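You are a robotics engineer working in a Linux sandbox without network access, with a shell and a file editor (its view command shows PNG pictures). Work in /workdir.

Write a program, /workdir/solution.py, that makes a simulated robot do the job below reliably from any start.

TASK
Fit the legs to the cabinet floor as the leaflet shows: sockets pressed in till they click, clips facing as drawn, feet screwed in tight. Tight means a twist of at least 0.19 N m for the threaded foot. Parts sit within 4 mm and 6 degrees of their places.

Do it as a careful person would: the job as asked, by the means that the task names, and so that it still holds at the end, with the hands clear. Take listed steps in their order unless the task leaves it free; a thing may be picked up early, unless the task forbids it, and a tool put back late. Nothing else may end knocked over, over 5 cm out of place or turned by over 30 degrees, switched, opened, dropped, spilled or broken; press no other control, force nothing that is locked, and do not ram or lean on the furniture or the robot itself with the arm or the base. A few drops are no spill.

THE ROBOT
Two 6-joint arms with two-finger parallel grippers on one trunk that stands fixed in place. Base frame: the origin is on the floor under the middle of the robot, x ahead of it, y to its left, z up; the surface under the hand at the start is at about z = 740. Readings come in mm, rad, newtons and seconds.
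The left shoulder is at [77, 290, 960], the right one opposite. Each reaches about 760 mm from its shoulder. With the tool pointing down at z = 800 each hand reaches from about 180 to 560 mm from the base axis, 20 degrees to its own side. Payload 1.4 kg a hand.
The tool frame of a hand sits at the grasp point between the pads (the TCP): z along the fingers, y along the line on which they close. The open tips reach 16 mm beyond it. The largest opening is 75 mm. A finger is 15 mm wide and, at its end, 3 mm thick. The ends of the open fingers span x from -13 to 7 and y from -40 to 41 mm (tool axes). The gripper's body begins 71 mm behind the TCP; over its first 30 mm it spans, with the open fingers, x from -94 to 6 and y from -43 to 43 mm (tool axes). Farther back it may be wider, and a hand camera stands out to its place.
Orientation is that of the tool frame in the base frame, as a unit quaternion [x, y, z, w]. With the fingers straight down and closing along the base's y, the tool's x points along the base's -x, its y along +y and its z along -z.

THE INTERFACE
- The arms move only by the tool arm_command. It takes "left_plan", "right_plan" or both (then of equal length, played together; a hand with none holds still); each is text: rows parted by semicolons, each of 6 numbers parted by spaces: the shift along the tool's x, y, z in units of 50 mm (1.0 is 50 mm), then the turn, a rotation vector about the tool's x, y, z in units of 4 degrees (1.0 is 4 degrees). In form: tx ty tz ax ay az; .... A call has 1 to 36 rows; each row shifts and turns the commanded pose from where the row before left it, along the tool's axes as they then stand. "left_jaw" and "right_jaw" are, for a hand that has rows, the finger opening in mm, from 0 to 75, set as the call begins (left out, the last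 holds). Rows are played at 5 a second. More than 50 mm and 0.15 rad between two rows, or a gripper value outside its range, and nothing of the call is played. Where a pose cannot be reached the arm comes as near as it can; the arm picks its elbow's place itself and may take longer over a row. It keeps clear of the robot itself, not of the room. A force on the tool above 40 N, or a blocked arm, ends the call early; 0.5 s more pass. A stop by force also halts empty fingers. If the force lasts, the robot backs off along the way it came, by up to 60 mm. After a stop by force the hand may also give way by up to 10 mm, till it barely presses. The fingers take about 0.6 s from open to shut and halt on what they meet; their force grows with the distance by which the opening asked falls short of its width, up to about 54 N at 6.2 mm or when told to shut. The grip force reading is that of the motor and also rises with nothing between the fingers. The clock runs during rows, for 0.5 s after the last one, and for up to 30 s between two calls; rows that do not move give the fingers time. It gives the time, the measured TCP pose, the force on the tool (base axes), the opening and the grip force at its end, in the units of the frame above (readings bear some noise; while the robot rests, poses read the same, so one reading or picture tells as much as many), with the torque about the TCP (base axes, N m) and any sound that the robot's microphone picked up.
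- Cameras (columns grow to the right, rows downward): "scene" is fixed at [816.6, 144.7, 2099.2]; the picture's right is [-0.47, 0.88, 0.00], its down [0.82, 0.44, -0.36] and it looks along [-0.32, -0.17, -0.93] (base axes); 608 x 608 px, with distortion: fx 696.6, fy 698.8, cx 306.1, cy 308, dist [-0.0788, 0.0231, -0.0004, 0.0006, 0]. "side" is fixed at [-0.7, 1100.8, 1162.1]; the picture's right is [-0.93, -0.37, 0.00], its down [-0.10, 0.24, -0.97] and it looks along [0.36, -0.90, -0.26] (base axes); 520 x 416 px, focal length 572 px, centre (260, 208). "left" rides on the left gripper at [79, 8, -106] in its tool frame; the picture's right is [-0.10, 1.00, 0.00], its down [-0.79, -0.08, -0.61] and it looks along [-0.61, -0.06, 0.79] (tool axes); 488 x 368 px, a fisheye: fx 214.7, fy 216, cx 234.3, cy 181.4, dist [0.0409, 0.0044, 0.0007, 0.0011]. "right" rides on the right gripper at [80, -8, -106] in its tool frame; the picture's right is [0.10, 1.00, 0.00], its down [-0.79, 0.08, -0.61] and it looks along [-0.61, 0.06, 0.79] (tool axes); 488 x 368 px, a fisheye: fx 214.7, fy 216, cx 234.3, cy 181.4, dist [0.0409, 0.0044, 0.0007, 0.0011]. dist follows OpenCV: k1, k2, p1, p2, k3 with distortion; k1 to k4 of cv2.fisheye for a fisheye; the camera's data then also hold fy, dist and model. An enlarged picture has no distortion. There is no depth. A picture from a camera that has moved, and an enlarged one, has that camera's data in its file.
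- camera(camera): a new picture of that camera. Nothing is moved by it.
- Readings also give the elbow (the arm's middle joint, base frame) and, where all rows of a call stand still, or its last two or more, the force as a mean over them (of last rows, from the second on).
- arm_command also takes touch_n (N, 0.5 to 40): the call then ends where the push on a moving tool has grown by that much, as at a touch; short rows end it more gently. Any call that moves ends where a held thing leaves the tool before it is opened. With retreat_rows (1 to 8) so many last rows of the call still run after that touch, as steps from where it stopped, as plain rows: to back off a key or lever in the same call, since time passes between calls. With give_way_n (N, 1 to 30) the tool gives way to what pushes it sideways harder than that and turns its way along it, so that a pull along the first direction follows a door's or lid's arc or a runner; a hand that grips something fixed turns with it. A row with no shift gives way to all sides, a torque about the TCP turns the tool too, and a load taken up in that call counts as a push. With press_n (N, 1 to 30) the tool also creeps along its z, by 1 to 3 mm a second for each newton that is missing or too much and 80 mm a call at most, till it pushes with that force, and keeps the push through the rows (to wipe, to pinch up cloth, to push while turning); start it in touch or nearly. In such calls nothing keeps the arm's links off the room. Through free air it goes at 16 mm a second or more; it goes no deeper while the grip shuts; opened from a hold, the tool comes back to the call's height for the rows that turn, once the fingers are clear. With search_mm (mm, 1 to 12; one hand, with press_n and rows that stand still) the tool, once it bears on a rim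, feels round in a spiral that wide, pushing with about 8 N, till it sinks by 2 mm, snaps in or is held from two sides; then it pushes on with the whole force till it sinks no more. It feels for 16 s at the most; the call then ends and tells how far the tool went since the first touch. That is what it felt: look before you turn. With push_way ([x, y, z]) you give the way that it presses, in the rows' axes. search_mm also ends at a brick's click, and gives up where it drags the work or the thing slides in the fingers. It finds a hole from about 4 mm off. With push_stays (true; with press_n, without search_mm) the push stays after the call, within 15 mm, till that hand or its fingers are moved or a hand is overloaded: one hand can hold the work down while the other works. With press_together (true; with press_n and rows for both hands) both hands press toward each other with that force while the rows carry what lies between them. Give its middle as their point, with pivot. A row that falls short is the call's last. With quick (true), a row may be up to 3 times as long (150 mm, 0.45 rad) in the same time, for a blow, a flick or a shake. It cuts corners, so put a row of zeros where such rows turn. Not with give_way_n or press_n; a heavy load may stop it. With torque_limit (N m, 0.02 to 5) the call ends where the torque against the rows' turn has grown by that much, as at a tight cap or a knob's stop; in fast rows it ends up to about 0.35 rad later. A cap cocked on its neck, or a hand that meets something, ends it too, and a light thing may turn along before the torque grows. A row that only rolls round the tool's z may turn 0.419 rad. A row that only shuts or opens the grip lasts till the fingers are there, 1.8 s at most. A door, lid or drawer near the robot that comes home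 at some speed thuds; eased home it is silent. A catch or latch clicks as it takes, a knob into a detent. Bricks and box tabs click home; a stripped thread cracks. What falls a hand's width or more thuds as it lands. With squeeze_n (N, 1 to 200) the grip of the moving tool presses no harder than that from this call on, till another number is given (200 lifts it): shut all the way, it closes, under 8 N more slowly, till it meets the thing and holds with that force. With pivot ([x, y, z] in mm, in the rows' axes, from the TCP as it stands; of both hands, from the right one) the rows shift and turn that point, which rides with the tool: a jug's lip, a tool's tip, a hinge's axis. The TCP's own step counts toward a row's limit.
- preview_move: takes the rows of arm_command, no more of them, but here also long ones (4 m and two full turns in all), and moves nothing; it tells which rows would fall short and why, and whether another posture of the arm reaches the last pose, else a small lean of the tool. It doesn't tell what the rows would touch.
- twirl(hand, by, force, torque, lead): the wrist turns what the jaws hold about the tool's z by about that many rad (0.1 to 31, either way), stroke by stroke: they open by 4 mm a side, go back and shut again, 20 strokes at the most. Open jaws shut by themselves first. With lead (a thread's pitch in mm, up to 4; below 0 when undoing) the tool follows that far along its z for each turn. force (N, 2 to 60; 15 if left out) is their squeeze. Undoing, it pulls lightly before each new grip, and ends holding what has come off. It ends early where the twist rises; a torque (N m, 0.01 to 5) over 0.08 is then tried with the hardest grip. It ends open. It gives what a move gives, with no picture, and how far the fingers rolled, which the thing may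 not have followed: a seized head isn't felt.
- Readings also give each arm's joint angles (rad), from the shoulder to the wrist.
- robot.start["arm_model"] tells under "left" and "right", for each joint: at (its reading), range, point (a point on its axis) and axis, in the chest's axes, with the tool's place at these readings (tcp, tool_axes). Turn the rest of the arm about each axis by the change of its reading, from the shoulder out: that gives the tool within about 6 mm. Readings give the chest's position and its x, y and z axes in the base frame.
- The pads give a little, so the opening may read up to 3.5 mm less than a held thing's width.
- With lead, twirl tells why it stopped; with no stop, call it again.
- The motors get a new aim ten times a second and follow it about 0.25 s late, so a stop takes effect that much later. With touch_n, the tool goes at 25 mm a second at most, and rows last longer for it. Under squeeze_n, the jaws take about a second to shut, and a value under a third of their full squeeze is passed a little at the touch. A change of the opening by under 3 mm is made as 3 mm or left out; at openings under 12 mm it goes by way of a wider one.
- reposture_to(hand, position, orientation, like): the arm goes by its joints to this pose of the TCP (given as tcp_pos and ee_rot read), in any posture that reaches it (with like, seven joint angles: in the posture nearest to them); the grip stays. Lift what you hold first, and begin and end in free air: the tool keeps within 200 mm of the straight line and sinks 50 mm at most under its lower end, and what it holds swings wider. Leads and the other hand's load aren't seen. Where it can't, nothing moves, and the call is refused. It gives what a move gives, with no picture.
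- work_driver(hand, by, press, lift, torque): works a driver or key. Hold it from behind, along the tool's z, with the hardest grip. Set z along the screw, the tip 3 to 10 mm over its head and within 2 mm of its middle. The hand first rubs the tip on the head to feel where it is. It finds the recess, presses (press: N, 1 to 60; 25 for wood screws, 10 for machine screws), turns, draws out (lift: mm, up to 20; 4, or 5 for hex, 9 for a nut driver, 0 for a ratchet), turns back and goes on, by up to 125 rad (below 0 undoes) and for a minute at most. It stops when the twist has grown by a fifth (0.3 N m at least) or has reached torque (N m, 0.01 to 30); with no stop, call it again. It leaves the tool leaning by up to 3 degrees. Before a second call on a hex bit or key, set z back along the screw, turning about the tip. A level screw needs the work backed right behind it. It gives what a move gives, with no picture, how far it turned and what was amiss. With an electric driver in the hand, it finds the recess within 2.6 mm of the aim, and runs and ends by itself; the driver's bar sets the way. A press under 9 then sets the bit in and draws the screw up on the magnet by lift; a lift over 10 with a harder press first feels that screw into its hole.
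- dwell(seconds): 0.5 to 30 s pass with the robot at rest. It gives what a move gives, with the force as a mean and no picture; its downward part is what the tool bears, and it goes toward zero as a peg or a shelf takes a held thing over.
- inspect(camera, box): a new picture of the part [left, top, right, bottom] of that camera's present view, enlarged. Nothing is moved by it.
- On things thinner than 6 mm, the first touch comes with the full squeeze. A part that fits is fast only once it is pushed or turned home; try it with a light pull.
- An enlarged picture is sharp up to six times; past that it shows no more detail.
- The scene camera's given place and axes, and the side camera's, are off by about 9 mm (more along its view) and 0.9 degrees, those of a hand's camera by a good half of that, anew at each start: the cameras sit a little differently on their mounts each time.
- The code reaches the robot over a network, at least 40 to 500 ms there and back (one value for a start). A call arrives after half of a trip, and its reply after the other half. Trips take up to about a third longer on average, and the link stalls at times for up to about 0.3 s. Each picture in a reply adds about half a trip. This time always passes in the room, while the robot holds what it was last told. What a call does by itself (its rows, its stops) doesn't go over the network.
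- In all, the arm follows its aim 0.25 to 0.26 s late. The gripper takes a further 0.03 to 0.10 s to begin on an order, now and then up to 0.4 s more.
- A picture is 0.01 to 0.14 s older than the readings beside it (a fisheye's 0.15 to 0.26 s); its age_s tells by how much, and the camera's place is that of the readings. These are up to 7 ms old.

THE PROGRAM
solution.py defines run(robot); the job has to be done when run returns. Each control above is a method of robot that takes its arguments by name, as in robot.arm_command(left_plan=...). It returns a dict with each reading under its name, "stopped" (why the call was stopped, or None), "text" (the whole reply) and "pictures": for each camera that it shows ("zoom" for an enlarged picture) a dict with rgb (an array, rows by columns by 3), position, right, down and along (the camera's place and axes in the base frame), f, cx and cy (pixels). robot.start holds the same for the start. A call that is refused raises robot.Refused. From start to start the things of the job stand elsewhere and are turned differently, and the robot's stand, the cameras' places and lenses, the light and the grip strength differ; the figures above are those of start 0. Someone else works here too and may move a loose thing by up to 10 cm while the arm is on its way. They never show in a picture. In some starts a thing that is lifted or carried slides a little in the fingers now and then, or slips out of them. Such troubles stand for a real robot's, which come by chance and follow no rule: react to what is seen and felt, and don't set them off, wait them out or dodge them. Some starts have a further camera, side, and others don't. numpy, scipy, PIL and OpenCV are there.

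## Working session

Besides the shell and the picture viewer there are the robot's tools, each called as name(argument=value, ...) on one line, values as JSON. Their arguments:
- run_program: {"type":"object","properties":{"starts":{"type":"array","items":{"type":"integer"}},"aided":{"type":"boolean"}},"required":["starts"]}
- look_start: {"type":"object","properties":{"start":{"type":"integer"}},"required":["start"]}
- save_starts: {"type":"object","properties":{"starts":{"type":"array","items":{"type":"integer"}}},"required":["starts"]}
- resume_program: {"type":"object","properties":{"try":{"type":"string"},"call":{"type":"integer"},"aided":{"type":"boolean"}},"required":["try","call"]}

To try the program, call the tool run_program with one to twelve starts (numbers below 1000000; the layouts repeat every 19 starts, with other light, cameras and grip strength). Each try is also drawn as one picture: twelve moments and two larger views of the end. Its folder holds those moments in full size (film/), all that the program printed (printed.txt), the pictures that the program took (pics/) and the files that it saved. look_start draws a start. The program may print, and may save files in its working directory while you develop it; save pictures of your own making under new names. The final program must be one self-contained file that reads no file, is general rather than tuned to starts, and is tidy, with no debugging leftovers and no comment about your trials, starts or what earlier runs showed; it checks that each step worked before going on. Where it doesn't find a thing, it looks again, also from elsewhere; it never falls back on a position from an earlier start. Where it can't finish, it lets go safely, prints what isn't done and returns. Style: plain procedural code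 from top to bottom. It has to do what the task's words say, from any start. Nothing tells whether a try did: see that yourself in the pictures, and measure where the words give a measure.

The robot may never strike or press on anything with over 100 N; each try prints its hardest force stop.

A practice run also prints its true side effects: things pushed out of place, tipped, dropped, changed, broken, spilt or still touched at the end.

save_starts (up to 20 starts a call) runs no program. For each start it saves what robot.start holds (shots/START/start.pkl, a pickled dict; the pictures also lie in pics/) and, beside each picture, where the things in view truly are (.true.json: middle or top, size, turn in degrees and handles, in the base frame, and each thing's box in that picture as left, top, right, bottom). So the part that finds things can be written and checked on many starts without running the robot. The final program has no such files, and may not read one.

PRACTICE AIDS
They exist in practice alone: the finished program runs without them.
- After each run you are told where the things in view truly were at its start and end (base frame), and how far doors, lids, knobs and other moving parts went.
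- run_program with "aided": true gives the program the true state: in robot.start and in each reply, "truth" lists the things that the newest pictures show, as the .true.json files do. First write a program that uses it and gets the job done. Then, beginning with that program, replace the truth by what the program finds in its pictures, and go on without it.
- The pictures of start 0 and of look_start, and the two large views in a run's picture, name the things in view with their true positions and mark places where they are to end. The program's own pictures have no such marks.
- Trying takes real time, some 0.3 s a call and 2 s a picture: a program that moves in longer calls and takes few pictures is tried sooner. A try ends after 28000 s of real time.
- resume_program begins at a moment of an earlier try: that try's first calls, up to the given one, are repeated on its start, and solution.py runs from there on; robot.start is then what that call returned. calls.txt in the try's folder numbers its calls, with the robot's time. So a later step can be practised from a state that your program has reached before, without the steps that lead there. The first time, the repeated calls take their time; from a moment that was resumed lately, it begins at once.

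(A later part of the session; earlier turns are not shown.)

```bash
cd /workdir; cat src/a_kin.py src/f_arm.py src/g_move.py
```

```text
import itertools

import cv2
import numpy as np
from scipy.spatial import ConvexHull
from scipy.spatial.transform import Rotation as Rot

UP = np.array([0.0, 0.0, 1.0])

def frame(R=np.eye(3), p=(0, 0, 0)):
    T = np.zeros(np.broadcast_shapes(np.shape(R)[:-2], np.shape(p)[:-1]) + (4, 4))
    T[..., :3, :3] = R
    T[..., :3, 3] = p
    T[..., 3, 3] = 1
    return T

def turn(v):
    v = np.array(v, float)
    return Rot.from_rotvec(v.reshape(-1, 3)).as_matrix().reshape(v.shape + (3,))

def turn_of(R):
    return Rot.from_matrix(np.reshape(R, (-1, 3, 3))).as_rotvec().reshape(np.shape(R)[:-1])

def unit(v):
    return v / (np.linalg.norm(v, axis=-1, keepdims=True) + 1e-12)

def moved(T, P):
    P = np.asarray(P, float)
    return P @ np.swapaxes(T[..., :3, :3], -1, -2) + (T[..., None, :3, 3] if P.ndim > 1 else T[..., :3, 3])

def nudge(x):
    return frame(turn(x[..., 3:]), x[..., :3])

def gap(A, B):
    """The nudge, in A's axes, that takes frame A to frame B."""
    D = np.linalg.inv(A) @ B
    return np.concatenate([D[..., :3, 3], turn_of(D[..., :3, :3])], -1)

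def raised(T, by):
    return frame(p=np.multiply.outer(by, UP)) @ T

def drawn_back(T, by):
    return T @ frame(p=np.multiply.outer(by, -UP))

def read_chain(start, hand):
    model = start["arm_model"][hand]
    used = [i for i, a in enumerate(model["axis"]) if np.linalg.norm(a) > 0.5]
    origin = np.round(np.array(start["chest position"], float))
    axis, point = unit(np.array(model["axis"], float)[used]), np.array(model["point"])[used] + origin
    twist = np.zeros((6, 4, 4))
    twist[:, :3, :3] = np.cross(np.eye(3), axis[:, None])
    twist[:, :3, 3] = np.cross(point, axis)
    axes = Rot.from_matrix(np.array(model["tool_axes"], float).T).as_matrix()
    chain = {"used": used, "at": np.array(model["at"])[used], "range": np.array(model["range"])[used],
             "point": point, "axis": axis, "twist": twist, "tool": frame(axes, np.array(model["tcp"]) + origin)}
    return dict(chain, upright=skeleton(chain, np.zeros(6)))

def skeleton(chain, q):
    """The tool's pose, and the axis of each joint with a point on it."""
    d = (q - chain["at"])[..., None, None]
    links = np.eye(4) + np.sin(d) * chain["twist"] + (1 - np.cos(d)) * (chain["twist"] @ chain["twist"])
    for i in range(1, 6):
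        links[..., i, :, :] = links[..., i - 1, :, :] @ links[..., i, :, :]
    axes = (links[..., :3, :3] @ chain["axis"][..., None])[..., 0]
    points = (links[..., :3, :3] @ chain["point"][..., None])[..., 0] + links[..., :3, 3]
    return links[..., 5, :, :] @ chain["tool"], axes, points

def forward(chain, q):
    """The tool's pose and its Jacobian in the base's axes."""
    T, axes, points = skeleton(chain, q)
    return T, np.swapaxes(np.concatenate([np.cross(axes, T[..., None, :3, 3] - points), axes], -1), -1, -2)

def solve_joints(chain, goal):
    """Closed-form joint angles of an arm with a turning base, three parallel hinges and two wrist joints."""
    T, axes, points = chain["upright"]
    base, shoulder, elbow, hinge = points[:4]
    wrist = np.array([points[5, 0], base[1], points[5, 2]])
    x, y, z = np.moveaxis(moved(goal @ np.linalg.inv(T), wrist) - base, -1, 0)
    heading = np.arctan2(y, x)
    M = turn(np.multiply.outer(-heading, UP)) @ goal[..., :3, :3] @ T[:3, :3].T
    s = np.sign(axes[4, 0])
    slant = np.arctan2(s * M[..., 0, 1], s * M[..., 2, 1]) % (2 * np.pi)
    last, fore, upper = wrist[2] - hinge[2], (hinge - elbow)[[0, 2]], elbow[2] - shoulder[2]
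    out = np.hypot(x, y) + base[0] - shoulder[0] - last * np.sin(slant)
    up = z + base[2] - shoulder[2] - last * np.cos(slant)
    length = np.hypot(*fore)
    bend = np.arccos(np.clip((out ** 2 + up ** 2 - upper ** 2 - length ** 2) / (2 * upper * length), -1, 1))
    q2 = np.arctan2(out, up) - np.arctan2(length * np.sin(bend), upper + length * np.cos(bend))
    q3 = bend - np.arctan2(*fore)
    return np.stack([heading * np.sign(axes[0, 2]), q2, q3, slant - q2 - q3, np.arccos(np.clip(M[..., 1, 1], -1, 1)),
                     np.arctan2(s * M[..., 1, 0], -s * M[..., 1, 2])], -1)

def inverse(chain, goal):
    """Joint angles for one pose or many, with the small skews of the true axes worked in."""
    q = solve_joints(chain, goal)
    better = solve_joints(chain, goal @ np.linalg.inv(skeleton(chain, q)[0]) @ goal)
    return np.where(np.abs(better - q).max(-1, keepdims=True) < 0.05, better, q)

def leeway(chain, q):
    """How far the tightest joint is from its stop, or the arm from full stretch or fold; below 0 is out of reach."""
    stops = np.minimum(q - chain["range"][:, 0], chain["range"][:, 1] - q).min(-1)
    return np.minimum.reduce([stops, (q[..., 2] - 0.45) / 2, 3.3 + q[..., 1] - q[..., 2]])

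ROW = np.r_[[50.0] * 3, [np.radians(4)] * 3]
STIFFNESS = np.array([80.0, 80.0, 80.0, 10.0, 10.0, 10.0])
# How far friction keeps each joint behind its aim, going up and going down, and how much more for each N m that it bears.
LAG = np.array([[7.5, 6.5, 14, 10, 10, 10], [5.5, 6.5, 17, 16, 10, 9]]) / 1000
LOADED_LAG = np.array([0, 0.0018, 0, 0, 0, 0])
# What may part the true hand from its readings: the stand's place, each joint's zero, sag and play, the camera's seat.
DOUBTS = np.r_[25, 25, 4, 0.002, 0.002, 0.015, [0.04] * 6, 0, 0.002, 0.002, 0.006, 0.006, 0, [0.003] * 6, 1, 1, 1.5, [0.007] * 3]

def make_arm(robot, hand, stand):
    chain = read_chain(robot.start, hand)
    mount = np.linalg.inv(chain["tool"]) @ view_of(robot.start["pictures"][hand])["T"]
    return {"robot": robot, "hand": hand, "side": 1 if hand == "left" else -1, "chain": chain, "stand": stand,
            "given mount": mount, "mount": mount, "errors": np.zeros(len(DOUBTS)), "sights": [], "rest": np.eye(4),
            "q": chain["at"].copy(), "goal": None, "aim": None, "way": np.zeros(6), "lag": LAG.copy(),
            "jaw": 75.0, "width": 75.0, "held": None, "grip": np.eye(4), "clicked": False, "shy": 0.0}

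def order(arm, control, **settings):
    """Calls one of the robot's controls and keeps this arm's readings."""
    reply = getattr(arm["robot"], control)(**settings)
    hand, chain = arm["hand"], arm["chain"]
    q = np.array(reply[hand + "_joint angles"])[chain["used"]]
    T, J = forward(chain, q)
    miss = np.r_[reply[hand + "_tcp_pos"] - T[:3, 3], turn_of(Rot.from_quat(reply[hand + "_ee_rot"]).as_matrix() @ T[:3, :3].T)]
    weight = np.r_[[20.0] * 3, [1500.0] * 3]
    arm["q"] = q + np.linalg.lstsq(np.vstack([J * weight[:, None], 2000 * np.eye(6)]), np.r_[miss * weight, np.zeros(6)], rcond=None)[0]
    arm["width"] = reply[hand + "_gripper_width"]
    arm["clicked"] |= "snap" in reply["text"]
    arm["reply"] = reply  #DEV
    return reply

def weight_torques(chain, q):
    """About each joint, the torque of the arm's own weight, roughly, in N m."""
    T, axes, points = skeleton(chain, q)
    lumps = np.concatenate([points[..., 2:, :], moved(T, [[-35, 0, -90]])], -2)
    borne = np.array([1.2, 0.7, 0.3, 0.3, 0.7]) * (np.arange(2, 7) > np.arange(6)[:, None])
    lever = borne @ lumps - borne.sum(1)[:, None] * points
    return 9.8e-3 * np.sum(np.cross(UP, lever) * axes, -1)

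def bend(arm, q, way):
    e = arm["errors"]
    return e[6:12] + e[12:18] * weight_torques(arm["chain"], q) + e[18:24] * way

def true_pose(arm, q=None, way=None):
    """Where the tool truly is in the floor's frame, by default at the last readings."""
    q, way = (arm["q"], arm["way"]) if q is None else (q, 0 if way is None else way)
    e = arm["errors"]
    T = skeleton(arm["chain"], q + bend(arm, q, way))[0]
    return arm["stand"] @ nudge(e[:6]) @ T @ nudge(e[24:]) @ arm["rest"]

def joints_for(arm, T, way=0):
    """The joint readings at which the tool truly has the pose T."""
    e = arm["errors"]
    bent = inverse(arm["chain"], np.linalg.inv(arm["stand"] @ nudge(e[:6])) @ T @ np.linalg.inv(nudge(e[24:]) @ arm["rest"]))
    return bent - bend(arm, bent - e[6:12], way)

def learn_errors(arm):
    """Fits the arm's errors to all the poses that its camera has given."""
    q, way, seen, weight = (np.array(v) for v in zip(*arm["sights"]))
    torques = weight_torques(arm["chain"], q)
    arm["rest"] = np.eye(4)
    for _ in range(3):
        e = arm["errors"]
        T, J = forward(arm["chain"], q + bend(arm, q, way))
        shifts = np.broadcast_to(np.eye(3), (len(q), 3, 3))
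        stand = np.block([[shifts, np.cross(T[:, None, :3, 3], shifts)], [0 * shifts, shifts]])
        stand[:, :3, 3:] = np.swapaxes(np.cross(shifts, T[:, None, :3, 3]), 1, 2)
        A = np.concatenate([stand, J, J * torques[:, None], J * way[:, None]], 2)
        back = np.swapaxes(T[:, :3, :3], 1, 2)
        A = np.concatenate([np.concatenate([back @ A[:, :3], back @ A[:, 3:]], 1), np.broadcast_to(np.eye(6), J.shape)], 2)
        A = weight @ A * DOUBTS
        miss = (weight @ gap(true_pose(arm, q, way), seen)[..., None])[..., 0]
        z = e / np.maximum(DOUBTS, 1e-9)
        d = np.zeros(len(z))
        trust = np.ones(len(q))
        for _ in range(3):
            W = A * trust[:, None, None]
            d = np.linalg.solve(np.einsum("nij,nik->jk", W, A) + np.eye(len(z)), np.einsum("nij,ni->j", W, miss) - z)
            trust = 1 / (1 + np.sum((miss - A @ d) ** 2, 1) / 12)
        arm["errors"] = e + d * DOUBTS
    miss = gap(true_pose(arm, q[-1], way[-1]), seen[-1])
    W = weight[-1].T @ weight[-1] * trust[-1] ** 0.5
    arm["rest"] = nudge(np.linalg.solve(W + np.diag(1 / np.r_[[0.9] * 3, [0.003] * 3] ** 2), W @ miss))

def as_plan(rows):
    return "; ".join(" ".join("%.6f" % v for v in row / ROW) for row in rows)

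def anchor(arm):
    """Makes the commanded pose known again, where the arm stands, after a call that has left it somewhere else."""
    if arm["aim"] is None:
        chain = arm["chain"]
        q = np.clip(arm["q"], chain["range"][:, 0] + 0.01, chain["range"][:, 1] - 0.01)
        T = skeleton(chain, q)[0]
        like = np.zeros(7)
        like[chain["used"]] = q
        try:
            order(arm, "reposture_to", hand=arm["hand"], position=T[:3, 3].tolist(),
                  orientation=Rot.from_matrix(T[:3, :3]).as_quat().tolist(), like=like.tolist())
        except arm["robot"].Refused as why:
            print("The arm goes on from where it stands:", why)
            log("REFUSED", why)  #DEV
        arm["aim"] = arm["goal"] = q

def spaced(arm, Q, step):
    """Joint angles on straight ways through Q, with the tool going about `step` mm at most between two."""
    out = []
    for a, b in zip(Q, Q[1:]):
        T = skeleton(arm["chain"], np.linspace(a, b, 9))[0]
        d = gap(T[:-1], T[1:])
        length = 8 * max(np.linalg.norm(d[:, :3], axis=1).max(), 310 * np.linalg.norm(d[:, 3:], axis=1).max())
        out.extend(np.linspace(a, b, int(length / step) + 2)[1:])
    return np.array(out)

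def play(arm, Q, step=36, wait=0, jaw=None, push=(0, 0, 0), twist=(0, 0, 0), **settings):
    """Moves through the joint angles Q, leading each joint by its friction and by its share of a push and a twist."""
    anchor(arm)
    chain, hand = arm["chain"], arm["hand"]
    path = spaced(arm, [arm["goal"], *Q], step)
    aims, way = [], arm["way"]
    for a, b, torques in zip([arm["goal"], *path], path, weight_torques(chain, path)):
        way = np.where(np.abs(b - a) > 0.0008, np.sign(b - a), way)
        aims.append(b + way * (np.where(way > 0, *arm["lag"]) + LOADED_LAG * np.abs(torques)))
    load = np.r_[np.asarray(push) @ arm["stand"][:3, :3] / 1000, np.asarray(twist) @ arm["stand"][:3, :3]]
    aims = np.array(aims) + load @ forward(chain, path)[1] / STIFFNESS
    aims = np.clip(aims, chain["range"][:, 0] + 0.004, chain["range"][:, 1] - 0.004)
    aims = np.vstack([arm["aim"], spaced(arm, [arm["aim"], *aims], 44), np.repeat(aims[-1:], wait, 0)])
    poses = skeleton(chain, aims)[0]
    rows = gap(poses[:-1], poses[1:])
    if jaw is not None:
        arm["jaw"] = settings[hand + "_jaw"] = float(jaw)
    for first in range(0, len(rows), 36):
        reply = order(arm, "arm_command", **{hand + "_plan": as_plan(rows[first:first + 36])}, **settings)
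        if reply["stopped"] or "out of reach" in reply["text"]:
            arm["aim"] = None
            if "robot's body" in reply["text"]:
                arm["shy"], arm["way"] = arm["shy"] + 4, 0 * way
            log("STOP", reply["stopped"], notes(reply))  #DEV
            return reply
    arm["goal"], arm["aim"], arm["way"] = path[-1], aims[-1], way
    return reply

def stay(arm, rows=1, jaw=None, **settings):
    """Holds the commanded pose, while the fingers or a push do their work."""
    if jaw is not None:
        arm["jaw"] = settings[arm["hand"] + "_jaw"] = float(jaw)
    return order(arm, "arm_command", **{arm["hand"] + "_plan": as_plan(np.zeros((rows, 6)))}, **settings)

def line(arm, B):
    """Joint angles that take the tool straight to the pose B from where it is meant to be."""
    anchor(arm)
    A = true_pose(arm, arm["goal"], arm["way"])
    onward = joints_for(arm, B, arm["way"]) - arm["goal"]
    d = gap(A, B)
    t = np.linspace(0, 1, int(max(np.linalg.norm(d[:3]) / 15, np.linalg.norm(d[3:]) / 0.08)) + 2)[1:, None]
    return joints_for(arm, A @ nudge(t * d), np.where(np.abs(onward) > 0.004, np.sign(onward), arm["way"]))

def settle(arm, T, then=-UP, point=(0, 0, 0), within=1.0, tries=4, run_up=10):
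    """Brings the tool to T with every joint coming the way that it goes on in; gives how far `point` is off sideways."""
    q = joints_for(arm, T)
    onward = joints_for(arm, frame(p=run_up * then) @ T) - q
    way = np.where(np.abs(onward) > 1e-4 * run_up, np.sign(onward), np.where(arm["way"] < 0, -1, 1))
    q = joints_for(arm, T, way)
    back = q - way * np.maximum(np.abs(onward), 0.004 + 8e-4 * run_up)
    for _ in range(tries):
        play(arm, [back, back, *np.linspace(back, q, 4)[1:]], wait=4)
        short = (q - arm["q"]) * way
        if np.abs(short).max() > 0.016:
            arm["aim"] = None
        else:
            arm["lag"][(way < 0).astype(int), np.arange(6)] += 0.5 * np.clip(short, -0.008, 0.008)
            arm["lag"] = np.clip(arm["lag"], LAG - 0.006, LAG + 0.009)
        off = moved(true_pose(arm), point) - moved(T, point)
        off = np.linalg.norm(off - then * (off @ then))
        log("  settle %.1f" % off, (short * 1e3).round())  #DEV
        if not within < off < 15:
            break
    return off
```

```bash
cd /workdir; cat src/j_plan.py src/k_travel.py src/y_run.py
```

```text
def skin(pieces, step):
    """Points about `step` apart on convex pieces."""
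    mix = np.array([(i, j, 12 - i - j) for i in range(13) for j in range(13 - i)]) / 12
    P = np.vstack(pieces + [(mix @ V[ConvexHull(V).simplices]).reshape(-1, 3) for V in pieces])
    return P[np.unique(np.floor(P / step), axis=0, return_index=True)[1]]

BULK = dict(SHAPES, clip=[drum(20.6, 0, 14)] + SHAPES["clip"][-2:])
BULK_FACES = {kind: [faces(V) for V in pieces] for kind, pieces in BULK.items()}
PART_SKIN = {kind: skin(pieces, 12) for kind, pieces in BULK.items()}
JAW_SKIN = np.vstack([skin(jaw_pieces(0)[2:3], 7), skin(jaw_pieces(0)[3::2], 16)])
PALM_SKIN = skin(PALM + CAMERA, 22)
# The tops count as 8 mm lower than they are, as fingertips may come closer to them than to other things.
BENCH = [(faces(V), V) for V in [block(-260, 480, -900, 460, 600, TABLE_Z - 8), block(*BOARD, 700, BOARD_Z - 8)] + FIXTURES]
FLOOR = [(faces(V), V) for V in [block(-FLOOR_X, FLOOR_X, -FLOOR_Y, FLOOR_Y, 700, FLOOR_Z - 8)]]
# The robot's shelf, column and shoulders, with the room that it keeps round them.
TRUNK = [(faces(V), V) for V in [block(-80, 171, -441, 441, 750, 861), drum(66, 850, 1700, 12)]
         + [drum(62, 850, 1015, 12) + [60, y, 0] for y in (-300, 300)]]
FAR = 30.0

def hand_skin(opening):
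    jaw = JAW_SKIN + [0, opening / 2, 0]
    return np.vstack([jaw, jaw * [1, -1, 1], PALM_SKIN])

def placed(solids, T):
    return [(F @ np.linalg.inv(T), moved(T, V)) for F, V in solids]

def solids_of(parts):
    return [s for p in parts for s in placed(zip(BULK_FACES[p["kind"]], BULK[p["kind"]]), p["T"])]

def obstacles(arm, parts, ignored=(), shy=0):
    """What the arm has to keep clear of. It grows shy of the robot's body each time that it is stopped short of it."""
    trunk = [(F - [0, 0, 0, shy + arm["shy"]], V) for F, V in TRUNK]
    return FLOOR + placed(BENCH, WORLD["bench"]) + placed(trunk, arm["stand"] @ nudge(arm["errors"][:6])) + solids_of(
        p for p in parts if not p.get("held") and not any(p is other for other in ignored))

def clearance(P, solids, far=FAR):
    """How far each set of points stays from the solids, up to far."""
    gaps = np.full(len(P), far)
    low, high = P.min(1) - far, P.max(1) + far
    for F, V in solids:
        a, b = V.min(0), V.max(0)
        sets = np.flatnonzero(((low < b) & (high > a)).all(1))
        if len(sets):
            near = P[sets]
            i, j = np.nonzero(((near > a - far) & (near < b + far)).all(2))
            np.minimum.at(gaps, sets[i], (near[i, j] @ F[:, :3].T + F[:, 3]).max(1))
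    return gaps

def room_for(arm, q, points, solids):
    """The clearance of the arm at these joint angles, with these points in its tool's frame."""
    T = true_pose(arm, q)
    _, _, joints = skeleton(arm["chain"], q + bend(arm, q, 0))
    links = np.concatenate([joints[:, 3:5], np.array([[0.3, 0.7], [0.6, 0.4]]) @ joints[:, 2:4]], 1)
    links = moved(arm["stand"] @ nudge(arm["errors"][:6]), links)
    return np.minimum(clearance(moved(T, points).astype(np.float32), solids), clearance(links, solids, FAR + 45) - 45)

def pointing(p, heading=0.0, pitch=0.0):
    """A tool pose at p whose fingers lean by pitch from straight down toward the heading, both in degrees."""
    heading, pitch = np.broadcast_arrays(np.radians(heading), np.radians(pitch))
    return frame(turn(np.multiply.outer(heading, UP)) @ np.diag([-1.0, 1, -1]) @ turn(np.multiply.outer(pitch, [0, -1, 0])), p)

def list_grips(kind):
    """The tool's poses in a part's frame by which it can be held, each with its width and a cost."""
    holds = {"socket": [(35, 0, 41, 0), (12.7, 6, 56, 6), (4, 6, 34, 6)], "tube": [(77, 0, 32, 0), (82, 4, 32, 2), (55, 4, 32, 1), (28, 4, 32, 6)],
             "foot": [(39, 0, 55.4, 0), (38, 8, 55.4, 1), (12, 4, 22, 3)], "clip": [(9, 10, 41.2, 0)]}[kind]
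    spins = [s + half for s in (-28, -14, 0, 14, 28) for half in (0, 180)] if kind == "clip" else [0]
    grips = [(pointing([0, 0, height], spin, pitch) @ frame(p=[0, 0, -back]), width, cost + np.sin(np.radians(spin)) ** 2 * 4)
             for height, back, width, cost in holds for spin in spins for pitch in np.r_[-170:-70:10, -70:71:5, 80:181:10]]
    if kind == "clip":
        grips += [(frame(turn([np.pi / 2, 0, 0])) @ pointing([25, 7, 0], 0, pitch) @ frame(p=[0, 0, -6]), 14, 6)
                  for pitch in range(0, 360, 15)]
    own = solids_of([{"kind": kind, "T": np.eye(4)}])
    return [g for g in grips if clearance(moved(g[0], hand_skin(g[1] + 3))[None], own)[0] > 0.4]

GRIPS = {kind: list_grips(kind) for kind in SHAPES}

def opening_for(width):
    """How far to open for a grip of this width; at a foot's stem, far enough to pass its disc."""
    return min(width + 17, 75.0) if width > 25 else 68.0

def above_ground(T, points):
    P = moved(T, points)
    return (P[..., 2] - ground(P[..., 0], P[..., 1])).min(-1)

def options(arm, kind, T, solids, rise, grips=None):
    """For each grip, the cost and the pose of the best way to have the hand at a part in pose T, and up to `rise` above."""
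    grips = grips or GRIPS[kind]
    spins = frame(turn(np.multiply.outer(np.radians([0] if kind == "clip" else np.arange(0, 360, 12)), UP)))
    tools = T @ spins @ np.array([g[0] for g in grips])[:, None]
    cost = np.full(tools.shape[:2], np.inf)
    index = np.nonzero(tools[..., 2, 2] < -0.17)
    poses = tools[index]
    if len(poses):
        q = joints_for(arm, raised(poses[:, None], np.array([0, 0.4 * rise, rise])))
        spare = leeway(arm["chain"], q).min(1)
        widths = np.array([g[1] for g in grips])[index[0]]
        own = solids_of([{"kind": kind, "T": T}])
        room = np.zeros(len(poses))
        for width in set(widths):
            points = hand_skin(opening_for(width))
            k = np.flatnonzero((spare > 0.07) & (widths == width))
            k = k[above_ground(poses[k], np.vstack([points, hand_skin(width)[:2 * len(JAW_SKIN)]])) > 1.5]
            for step in range(3):
                here = np.minimum(room_for(arm, q[k, step], points, solids), 12 + 3 * step) if len(k) else 0
                if len(k) and step:
                    here *= clearance(moved(raised(poses[k], 14.0 * step), points), own) > 1.5
                room[k] = np.minimum(room[k], here) if step else here
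                k = k[room[k] > 2.5]
        tilt = np.degrees(np.arccos(-poses[:, 2, 2].clip(-1, 1)))
        cost[index] = np.where(room > 2.5, 300 / (room ** 2 + 1) + (tilt / 22) ** 2 + 30 * poses[:, 2, 1] ** 2
                               + 0.25 / np.maximum(spare, 0.05) + 0.15 * q[:, 0, 5] ** 2, np.inf)
    best = cost.argmin(1)
    rows = np.arange(len(grips))
    return cost[rows, best] + [g[2] / 2 for g in grips], tools[rows, best]

# By rising effort: how a part may be let go on the floor to be taken anew, each with the rest that it then falls into.
LETTINGS = {"socket": [[(0, 0)], [(45, 45), (106, 106), (180, 180)]], "tube": [[(0, 0)], [(180, 180), (90, 90)]],
            "foot": [[(0, 0)], [(62, 62), (82, 62), (180, 180)]], "clip": [[(0, 0)], [(90, 90)]]}

def stations(kind, parts, lettings):
    """Poses on the middle of the floor in which a part can be let go, each with the pose in which it comes to rest."""
    pairs = np.array([[resting(kind, (0, tilt), heading, x, y) for tilt in tilts] for tilts in lettings
                      for x, y in ((-75, -60), (-75, 0), (-75, 60), (0, -70), (0, 0), (0, 70))
                      for heading in (np.arange(0, 6.2, np.pi / 6) if kind == "clip" or tilts[1] % 180 else [0.0])])
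    return pairs[clearance(moved(pairs[:, 0], PART_SKIN[kind]), solids_of(parts)) > 20]

def first_move(arms, parts, candidates, ends):
    """The cheapest of: an arm, a part, the hand's pose at it and a grip, with that grip's cost in ends added."""
    moves = [(np.inf,)]
    for arm, end in zip(arms, ends):
        usable = np.flatnonzero(np.isfinite(end))
        for part in candidates if len(usable) else ():
            grips = [GRIPS[part["kind"]][i] for i in usable]
            cost, tools = options(arm, part["kind"], part["T"], obstacles(arm, parts, [part]), 55, grips)
            cost += end[usable] + 8 * part.get("failures", 0)
            i = cost.argmin()
            moves.append((cost[i], arm, part, tools[i], usable[i]))
    return min(moves, key=lambda move: move[0])

def plan_move(arms, parts, candidates, goal, rise, leg):
    """The next move that brings one of the candidates toward the goal: (arm, part, hand's pose, grip, station or None)."""
    kind = candidates[0]["kind"]
    finish = [options(arm, kind, goal, obstacles(arm, parts, leg), rise)[0] + 4 * (arm["side"] * goal[1, 3] < 0) for arm in arms]
    for cost in finish:
        cost[[g[2] > 5 for g in GRIPS[kind]]] = np.inf
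    move = first_move(arms, parts, candidates, finish)
    best = move + (None,)
    for effort, enough in ((1, 22), (2, 45)):
        pairs = stations(kind, parts, sum(LETTINGS[kind][:effort], [])) if best[0] > enough else []
        if len(pairs):
            poses, index = np.unique(pairs.reshape(-1, 4, 4), axis=0, return_inverse=True)
            table = np.array([[options(arm, kind, T, solids, 45)[0] for T in poses] for arm in arms for solids in [obstacles(arm, parts)]])
            put, take = (table[:, i] for i in index.reshape(-1, 2).T)
            # A tube that is laid down may roll away.
            put = put + (8 + 60 * (kind == "tube") * (np.abs(pairs[:, 0, 2, 2]) < 0.5) + 15 * np.ptp(pairs[..., 2, 2], axis=1))[:, None]
            ends = np.array(finish)
            for _ in range(3):
                onward = put + (take + ends[:, None]).min((0, 2))[:, None]
                ends = np.minimum(ends, onward.min(1))
            move = first_move(arms, parts, candidates, onward.min(1))
            if move[0] < best[0]:
                best = move + (pairs[onward[[arm is move[1] for arm in arms].index(True), :, move[4]].argmin()],)
    log("  plan %.1f" % best[0])  #DEV
    return best[1:] if np.isfinite(best[0]) else None

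def carried(arm, opening=None):
    """Points on the hand and on what it holds."""
    points = hand_skin(max(arm["width"], opening or 0))
    return np.vstack([points, moved(arm["grip"], PART_SKIN[arm["held"]["kind"]])]) if arm["held"] else points

def find_path(arm, goal, points, solids):
    """Joint angles that lead to those of the goal with room to spare, or None."""
    chain, start = arm["chain"], arm["q"]
    ends = np.array([start, goal])
    at_ends = room_for(arm, ends, points, solids)
    def ways_up(q):
        T = true_pose(arm, q)
        inward = unit((moved(arm["stand"], chain["point"][0]) - T[:3, 3]) * [1, 1, 0])
        Q = joints_for(arm, np.array([frame(turn(tip * np.cross(UP, inward)) @ T[:3, :3], T[:3, 3] + up * UP + back * inward)
                                      for up in (25, 50, 80, 110, 150, 200) for tip in (0, 0.3, 0.6, -0.3) for back in (0, 50, -50)]
                                     + [raised(drawn_back(T, back), up) for back in (30, 60, 100) for up in (0, 30, 70)]))
        Q = Q[leeway(chain, Q) > 0.04]
        return [q, *Q[room_for(arm, Q, points, solids) > 12]] if len(Q) else [q]
    def length(a, b):
        return np.linalg.norm((a - b) * [4, 4, 3, 2, 2, 0.7])
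    def free(a, b, margin):
        Q = np.vstack([a, spaced(arm, [a, b], 12)])
        away = np.linalg.norm(true_pose(arm, Q)[:, None, :3, 3] - true_pose(arm, ends)[:, :3, 3], axis=-1)
        return np.all(room_for(arm, Q, points, solids) > np.minimum(margin, np.minimum(at_ends - 2 + 0.5 * away, np.maximum(at_ends - 2, 0) + 0.004 * margin * away).min(1)))
    ups, downs = ways_up(start), ways_up(goal)
    pairs = sorted((length(start, a) + length(a, b) + length(b, goal), i, j) for i, a in enumerate(ups) for j, b in enumerate(downs))
    for margin in (22, 11, 4):
        up_free, down_free, tried = {}, {}, 0
        for _, i, j in pairs:
            if i not in up_free:
                up_free[i] = free(start, ups[i], margin)
            if up_free[i] and j not in down_free:
                down_free[j] = free(downs[j], goal, margin)
            if up_free[i] and down_free[j] and tried < 400:
                tried += 1
                if free(ups[i], downs[j], margin):
                    return [ups[i]] * 2 * (i > 0) + [downs[j]] * 2 * (j > 0) + [goal]
    return None

PARKED = np.array([-1.38, 0.25, 1.4, 1.4, 1.57, 0.0])

def check(ok, trouble):
    if not ok:
        raise RuntimeError(trouble)

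def go(arm, Q, **settings):
    """Plays a move, and checks that it ran to its end and that what the hand held is still in it."""
    reply = play(arm, Q, **settings)
    if arm["held"] and arm["width"] < arm["held width"] - 5:
        arm["held"]["held"], arm["held"] = False, None
        check(False, "a part slipped out of the fingers")
    check(arm["aim"] is not None, "a move was stopped")
    return reply

def straight(arm, T, **settings):
    """Goes straight to the pose T. Gives how far the tool stays above it."""
    Q = line(arm, T)
    check(leeway(arm["chain"], Q).min() > -0.02, "a pose is out of reach")
    go(arm, Q, **settings)
    return true_pose(arm)[2, 3] - T[2, 3]

def travel(arm, parts, q, wait=2, jaw=None):
    if jaw is not None and jaw < arm["width"] - 3:
        anchor(arm)
        stay(arm, 3, jaw, squeeze_n=20)
    path = find_path(arm, q, carried(arm, jaw), obstacles(arm, parts))
    check(path is not None, "there is no clear way for the arm")
    go(arm, path, wait=wait, jaw=jaw)

def within_reach(arm, T):
    """Joint angles for the pose T, or for that pose tipped outward or drawn in as little as it takes."""
    inward = unit((moved(arm["stand"], arm["chain"]["point"][0]) - T[:3, 3]) * [1, 1, 0])
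    tries = sorted((tip + back / 120, tip, back) for tip in np.arange(0, 0.9, 0.07) for back in (0, 30, 60, 100, 150))
    Q = joints_for(arm, np.array([frame(turn(tip * np.cross(UP, inward)) @ T[:3, :3], T[:3, 3] + back * inward) for _, tip, back in tries]))
    return Q[np.minimum(leeway(arm["chain"], Q), 0.1).argmax()]

def park(arms, parts, busy=None):
    for arm in arms:
        if arm is not busy and np.abs(arm["q"] - PARKED).max() > 0.2:
            travel(arm, parts, PARKED, 2)
            arm["aim"] = None

def relieve(arm):
    """Takes the push off the tool."""
    anchor(arm)
    play(arm, [arm["goal"]], wait=1)

def let_go(arm, rise):
    """Opens the fingers where they stand and draws the hand straight up."""
    relieve(arm)
    if arm["held"]:
        arm["held"].update(T=arm["held"].get("goal", true_pose(arm) @ arm["grip"]), held=False)
    arm["held"] = None
    stay(arm, 3, opening_for(arm["width"]))
    straight(arm, raised(true_pose(arm), rise), step=20, wait=2)

# The leaflet's steps: each part's hole, its underside's height over its kind's seat, and the way that a clip's plate faces.
JOB = ([(kind, hole, 0, 0) for kind in ("socket", "tube") for hole in HOLES]
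       + [("clip", HOLES[0], 0, 90), ("clip", HOLES[2], 0, 90), ("clip", HOLES[2], HEIGHT["clip"], 180), ("clip", HOLES[3], 0, 180)]
       + [("foot", hole, 0, 0) for hole in HOLES])

def set_aside(arm, parts):
    """Puts down whatever the hand holds, on a free place of the floor."""
    kind = arm["held"]["kind"]
    pairs = stations(kind, but(parts, arm["held"]), sum(LETTINGS[kind], []))
    check(len(pairs), "there is no room to set a %s down" % kind)
    set_down(arm, parts, min(pairs, key=lambda pair: hand_for(arm, parts, pair[0], 45)[0] + 20 * (pair[0, 2, 2] < 0.99)))

def free_hands(arms, parts):
    """Puts down or lets go of what the hands hold, and parks the arms."""
    for arm in arms:
        if np.abs(arm["q"] - PARKED).max() > 0.2:
            relieve(arm)
            if arm["held"] and arm["held"].get("hole"):
                let_go(arm, 40)
            elif arm["held"]:
                go(arm, [within_reach(arm, raised(true_pose(arm), 30))], step=12)
                set_aside(arm, parts)
            elif true_pose(arm)[2, 3] < 925:
                stay(arm, 3, max(arm["jaw"], min(arm["width"] + 11, 75)))
                go(arm, [within_reach(arm, drawn_back(true_pose(arm), 35))], step=12)
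    park(arms, parts)

def do_step(arms, parts, step):
    """Makes the next move toward one step of the job. Gives whether the step is done."""
    kind, hole, height, heading = step
    goal = frame(turn(np.radians(heading) * UP), [*hole, SEAT[kind] + height])
    loose = [p for p in parts if p["kind"] == kind and not p.get("hole")]
    check(loose, "no loose %s is found" % kind)
    move = plan_move(arms, parts, loose, goal, rise_over(kind, goal), [p for p in parts if p.get("hole") == hole])
    check(move, "no hand can get at a %s" % kind)
    arm, part, tool, grip, station = move
    log("MOVE", step, arm["hand"], middle(part).round(), "pitch %.0f" % np.degrees(np.arccos(min(1, -tool[2, 2]))), "w", GRIPS[kind][grip][1], "" if station is None else station[0][:3, 2:].T.round(2).tolist())  #DEV
    park(arms, parts, arm)
    fetch(arm, parts, part, tool, grip)
    if station is not None:
        set_down(arm, parts, station)
    elif put_in(arms, arm, parts, goal, step):
        look(arm, parts)
        versus(part, "DONE")  #DEV
    else:
        log("FAILED to put in")  #DEV
        set_aside(arm, parts)
    return "step" in part

def open_steps(parts):
    return [step for step in JOB if not any(p.get("step") == step for p in parts)]

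def loose_feet(parts):
    return [p for p in parts if p["kind"] == "foot" and p.get("hole") and not p.get("tight")]

def stray_clips(parts):
    return [p for p in parts if p["kind"] == "clip" and p.get("hole") and not p.get("set")]

def left_to_do(parts):
    leg = lambda hole: "the %s %s leg" % ("far" if hole[0] > 0 else "near", "left" if hole[1] > 0 else "right")
    return (["fitting a %s to %s" % (kind, leg(hole)) for kind, hole, _, _ in open_steps(parts)]
            + ["tightening the foot of " + leg(p["hole"]) for p in loose_feet(parts)]
            + ["setting a clip straight on " + leg(p["hole"]) for p in stray_clips(parts)])

def work(arms, parts):
    """Goes through the job. After a setback it frees the hands and looks for the loose parts anew."""
    setbacks, moves, upset = 0, 0, not parts
    while left_to_do(parts) and setbacks < 8 and moves < 12:
        try:
            if upset:
                free_hands(arms, parts)
                if WORLD["scene"] is None:
                    place_scene(arms)
                if open_steps(parts):
                    survey(arms, parts)
                upset = False
            checkpoint(arms, parts, 16 - len(open_steps(parts)) + sum("tight" in p or "set" in p for p in parts))  #DEV
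            moves += 1
            follow_floor(arms, parts)
            if open_steps(parts):
                if not do_step(arms, parts, open_steps(parts)[0]):
                    continue
            elif loose_feet(parts):
                screw(arms, parts, loose_feet(parts)[0])
            else:
                set_clips(arms, parts, min(stray_clips(parts), key=lambda p: p.get("rounds", 0))["hole"])
            setbacks = moves = arms[0]["shy"] = arms[1]["shy"] = 0
        except (RuntimeError, ValueError, arms[0]["robot"].Refused) as trouble:
            print("Setback:", trouble)
            log("SETBACK", trouble, "" if isinstance(trouble, RuntimeError) else __import__("traceback").format_exc())  #DEV
            upset, setbacks = True, setbacks + 1

def run(robot):
    arms, parts = [make_arm(robot, hand, np.eye(4)) for hand in ("left", "right")], []
    for arm in arms:
        play(arm, [PARKED], jaw=75)
    work(arms, parts)
    for _ in range(3):
        try:
            free_hands(arms, parts)
            break
        except (RuntimeError, ValueError, robot.Refused) as trouble:
            print("Setback:", trouble)
    print("Not done: %s." % ", ".join(left_to_do(parts)) if left_to_do(parts) else "Done.")
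    for hole in HOLES: leg_state(hole, "end")  #DEV
```

```bash
cd /workdir; cat an39.py; cat rb.py
```

```text
run 025 (start 14): first 4 sockets OK with k_travel,l_survey,m_handle,n_screw,y_run,z_dev; dev.json {until,resume}; log in runs/*/log.txt
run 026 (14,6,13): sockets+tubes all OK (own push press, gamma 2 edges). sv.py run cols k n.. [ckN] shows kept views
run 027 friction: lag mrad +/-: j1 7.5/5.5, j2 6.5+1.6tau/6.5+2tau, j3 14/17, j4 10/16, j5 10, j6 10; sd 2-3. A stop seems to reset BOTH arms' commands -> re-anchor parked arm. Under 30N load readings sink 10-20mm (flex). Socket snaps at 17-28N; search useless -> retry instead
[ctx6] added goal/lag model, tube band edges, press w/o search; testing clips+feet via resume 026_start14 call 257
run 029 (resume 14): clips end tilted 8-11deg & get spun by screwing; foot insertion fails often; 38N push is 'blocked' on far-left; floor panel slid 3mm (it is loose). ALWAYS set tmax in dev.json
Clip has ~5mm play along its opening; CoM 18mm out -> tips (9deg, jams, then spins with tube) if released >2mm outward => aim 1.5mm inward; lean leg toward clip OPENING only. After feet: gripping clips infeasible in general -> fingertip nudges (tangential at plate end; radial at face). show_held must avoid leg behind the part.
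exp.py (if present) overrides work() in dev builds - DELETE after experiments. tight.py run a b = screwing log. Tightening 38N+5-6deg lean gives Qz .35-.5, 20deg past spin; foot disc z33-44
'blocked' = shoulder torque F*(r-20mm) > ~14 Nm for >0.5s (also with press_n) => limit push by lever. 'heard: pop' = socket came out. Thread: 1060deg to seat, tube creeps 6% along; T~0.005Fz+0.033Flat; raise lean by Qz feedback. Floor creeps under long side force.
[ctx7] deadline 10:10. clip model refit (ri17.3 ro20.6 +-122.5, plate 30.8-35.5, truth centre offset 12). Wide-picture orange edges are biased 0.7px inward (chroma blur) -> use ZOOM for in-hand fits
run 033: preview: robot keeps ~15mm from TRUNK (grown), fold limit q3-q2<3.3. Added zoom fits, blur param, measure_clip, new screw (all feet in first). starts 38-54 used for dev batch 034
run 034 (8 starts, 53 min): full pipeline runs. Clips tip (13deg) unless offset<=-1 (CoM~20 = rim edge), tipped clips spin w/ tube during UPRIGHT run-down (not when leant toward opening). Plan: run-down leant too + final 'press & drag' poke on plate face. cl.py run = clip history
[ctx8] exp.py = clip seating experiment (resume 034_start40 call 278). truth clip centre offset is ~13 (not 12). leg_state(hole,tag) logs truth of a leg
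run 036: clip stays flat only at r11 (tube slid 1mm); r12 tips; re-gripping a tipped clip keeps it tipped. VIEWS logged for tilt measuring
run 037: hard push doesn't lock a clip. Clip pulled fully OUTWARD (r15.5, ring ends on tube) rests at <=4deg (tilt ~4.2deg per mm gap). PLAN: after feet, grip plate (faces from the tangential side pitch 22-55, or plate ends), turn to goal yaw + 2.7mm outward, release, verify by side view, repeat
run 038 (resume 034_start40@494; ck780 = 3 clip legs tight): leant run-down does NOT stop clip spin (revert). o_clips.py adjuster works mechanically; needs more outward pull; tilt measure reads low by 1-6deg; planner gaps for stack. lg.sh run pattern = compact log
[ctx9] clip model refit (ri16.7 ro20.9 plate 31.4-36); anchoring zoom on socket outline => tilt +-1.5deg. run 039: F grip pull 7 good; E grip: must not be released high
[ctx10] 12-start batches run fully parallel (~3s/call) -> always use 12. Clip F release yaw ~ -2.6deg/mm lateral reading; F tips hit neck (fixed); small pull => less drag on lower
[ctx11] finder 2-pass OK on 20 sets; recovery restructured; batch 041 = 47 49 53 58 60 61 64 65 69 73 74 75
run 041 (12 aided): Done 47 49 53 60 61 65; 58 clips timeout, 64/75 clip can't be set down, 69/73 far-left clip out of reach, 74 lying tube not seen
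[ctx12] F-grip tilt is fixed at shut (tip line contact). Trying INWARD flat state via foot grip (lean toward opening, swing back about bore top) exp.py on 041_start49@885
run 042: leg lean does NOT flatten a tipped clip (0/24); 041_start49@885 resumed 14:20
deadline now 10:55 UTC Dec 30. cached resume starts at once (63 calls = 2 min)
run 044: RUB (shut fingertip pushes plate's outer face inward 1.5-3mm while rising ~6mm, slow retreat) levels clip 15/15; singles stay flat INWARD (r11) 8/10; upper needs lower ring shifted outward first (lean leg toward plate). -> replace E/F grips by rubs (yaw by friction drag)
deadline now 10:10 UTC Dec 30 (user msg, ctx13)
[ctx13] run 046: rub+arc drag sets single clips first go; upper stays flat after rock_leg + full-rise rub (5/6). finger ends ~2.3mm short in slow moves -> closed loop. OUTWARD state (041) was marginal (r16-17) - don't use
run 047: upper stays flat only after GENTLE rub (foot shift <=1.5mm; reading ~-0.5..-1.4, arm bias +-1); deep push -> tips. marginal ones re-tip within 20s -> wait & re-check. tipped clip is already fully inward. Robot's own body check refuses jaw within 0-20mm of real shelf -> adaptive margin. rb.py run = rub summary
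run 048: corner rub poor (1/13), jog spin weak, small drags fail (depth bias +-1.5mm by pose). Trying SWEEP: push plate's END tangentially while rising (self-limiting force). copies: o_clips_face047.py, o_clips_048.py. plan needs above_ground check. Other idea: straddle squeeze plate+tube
from dev import *
import sys,dev
dev.log=lambda *a:out.append(a[0][7:])
for s,n in ((47,857),(53,1004),(58,905),(60,1098),(65,794),(69,1128),(73,1072)):
    arms,parts=load_ck('041_start%d'%s,n)[:2]
    out=[]
    for clip in sorted([p for p in parts if p['kind']=='clip'],key=lambda p:(p['hole'],p['goal'][2,3])):
        for yaw in(0.2,-0.2,-0.7,-1.6):
            if clip['hole']==HOLES[2] and yaw<-1: continue
            clip['lie']=np.array([0,0,0,0,0.24,yaw]);t=time.time()
            p=plan_sweep(arms,parts,clip,0)
            out[-1]+='%s%d'%(p[0]['hand'][0],len(p[2])) if p else '-'
        out.append('|')
    print(s,OFF[s%19],' '.join(out),'%.1fs'%(time.time()-t),flush=True)
print(len(SWEEPS))
import re,sys,glob
for f in sorted(glob.glob('runs/%s*/log.txt'%sys.argv[1])):
    out=''
    for l in open(f):
        n=l.split()[0];c=re.findall(r'c\((-?\d+) (-?\d+) z\d+ t(\d+) y(-?\d+)\)',l);t=re.findall(r't\((-?\d+) (-?\d+) z',l)
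        st=' '.join('r%.0f/t%s/%+d'%((int(a)**2+int(b)**2)**.5,tt,(int(y)+90 if (i==1 or hole[1]<0) else (int(y)%360-180))) for i,(a,b,tt,y) in enumerate(c)) if 'hole' in dir() and c else ''
        if ' RUB ' in l:
            cr='C' if abs(float(l.split(' y ')[1].split()[0]))>19 else 'F';m=re.search(r'RUB \((.*), (.*)\) (\d+)\.0 (\w)\w+ (\d+).*depth (\S+)',l);hole=(float(m[1]),float(m[2]));out+='\n%s %+d%+d %s %s n%s d%s'%(n,hole[0]/85,hole[1]/160,'U' if m[3]=='814' else 'L',m[4]+cr,m[5],m[6]);k=0
        elif ' JOG ' in l: out+=' JOG'+l.split()[-1]
        elif 'LEG righted' in l: out+='>'+c[-1][3]
        elif 'SPIN' in l: out+=' SPIN'
        elif 'creep' in l: last=l[l.rindex('['):].strip();k+=1
        elif 'LEG lifted' in l or 'LEG drawn' in l: out+=' |f%s%s %s'%(','.join(re.findall(r'f\((\S+) (\S+)',l)[0]),re.sub(r'\s+',' ',last).replace('[ ','['),st.split()[-1] if ' U ' in out.split('\n')[-1] else st.split()[0]);k=0
        elif 'LEG left' in l: out+=' => '+st
        elif 'LEG seen' in l and 'hole' in dir(): out+=' ; '+' '.join('t%s y%s'%x[2:] for x in c)
        elif 'SETBACK' in l or 'TRIAL' in l or 'STOP' in l: out+='\n'+l.strip()[:140]
    print(f,out)
```

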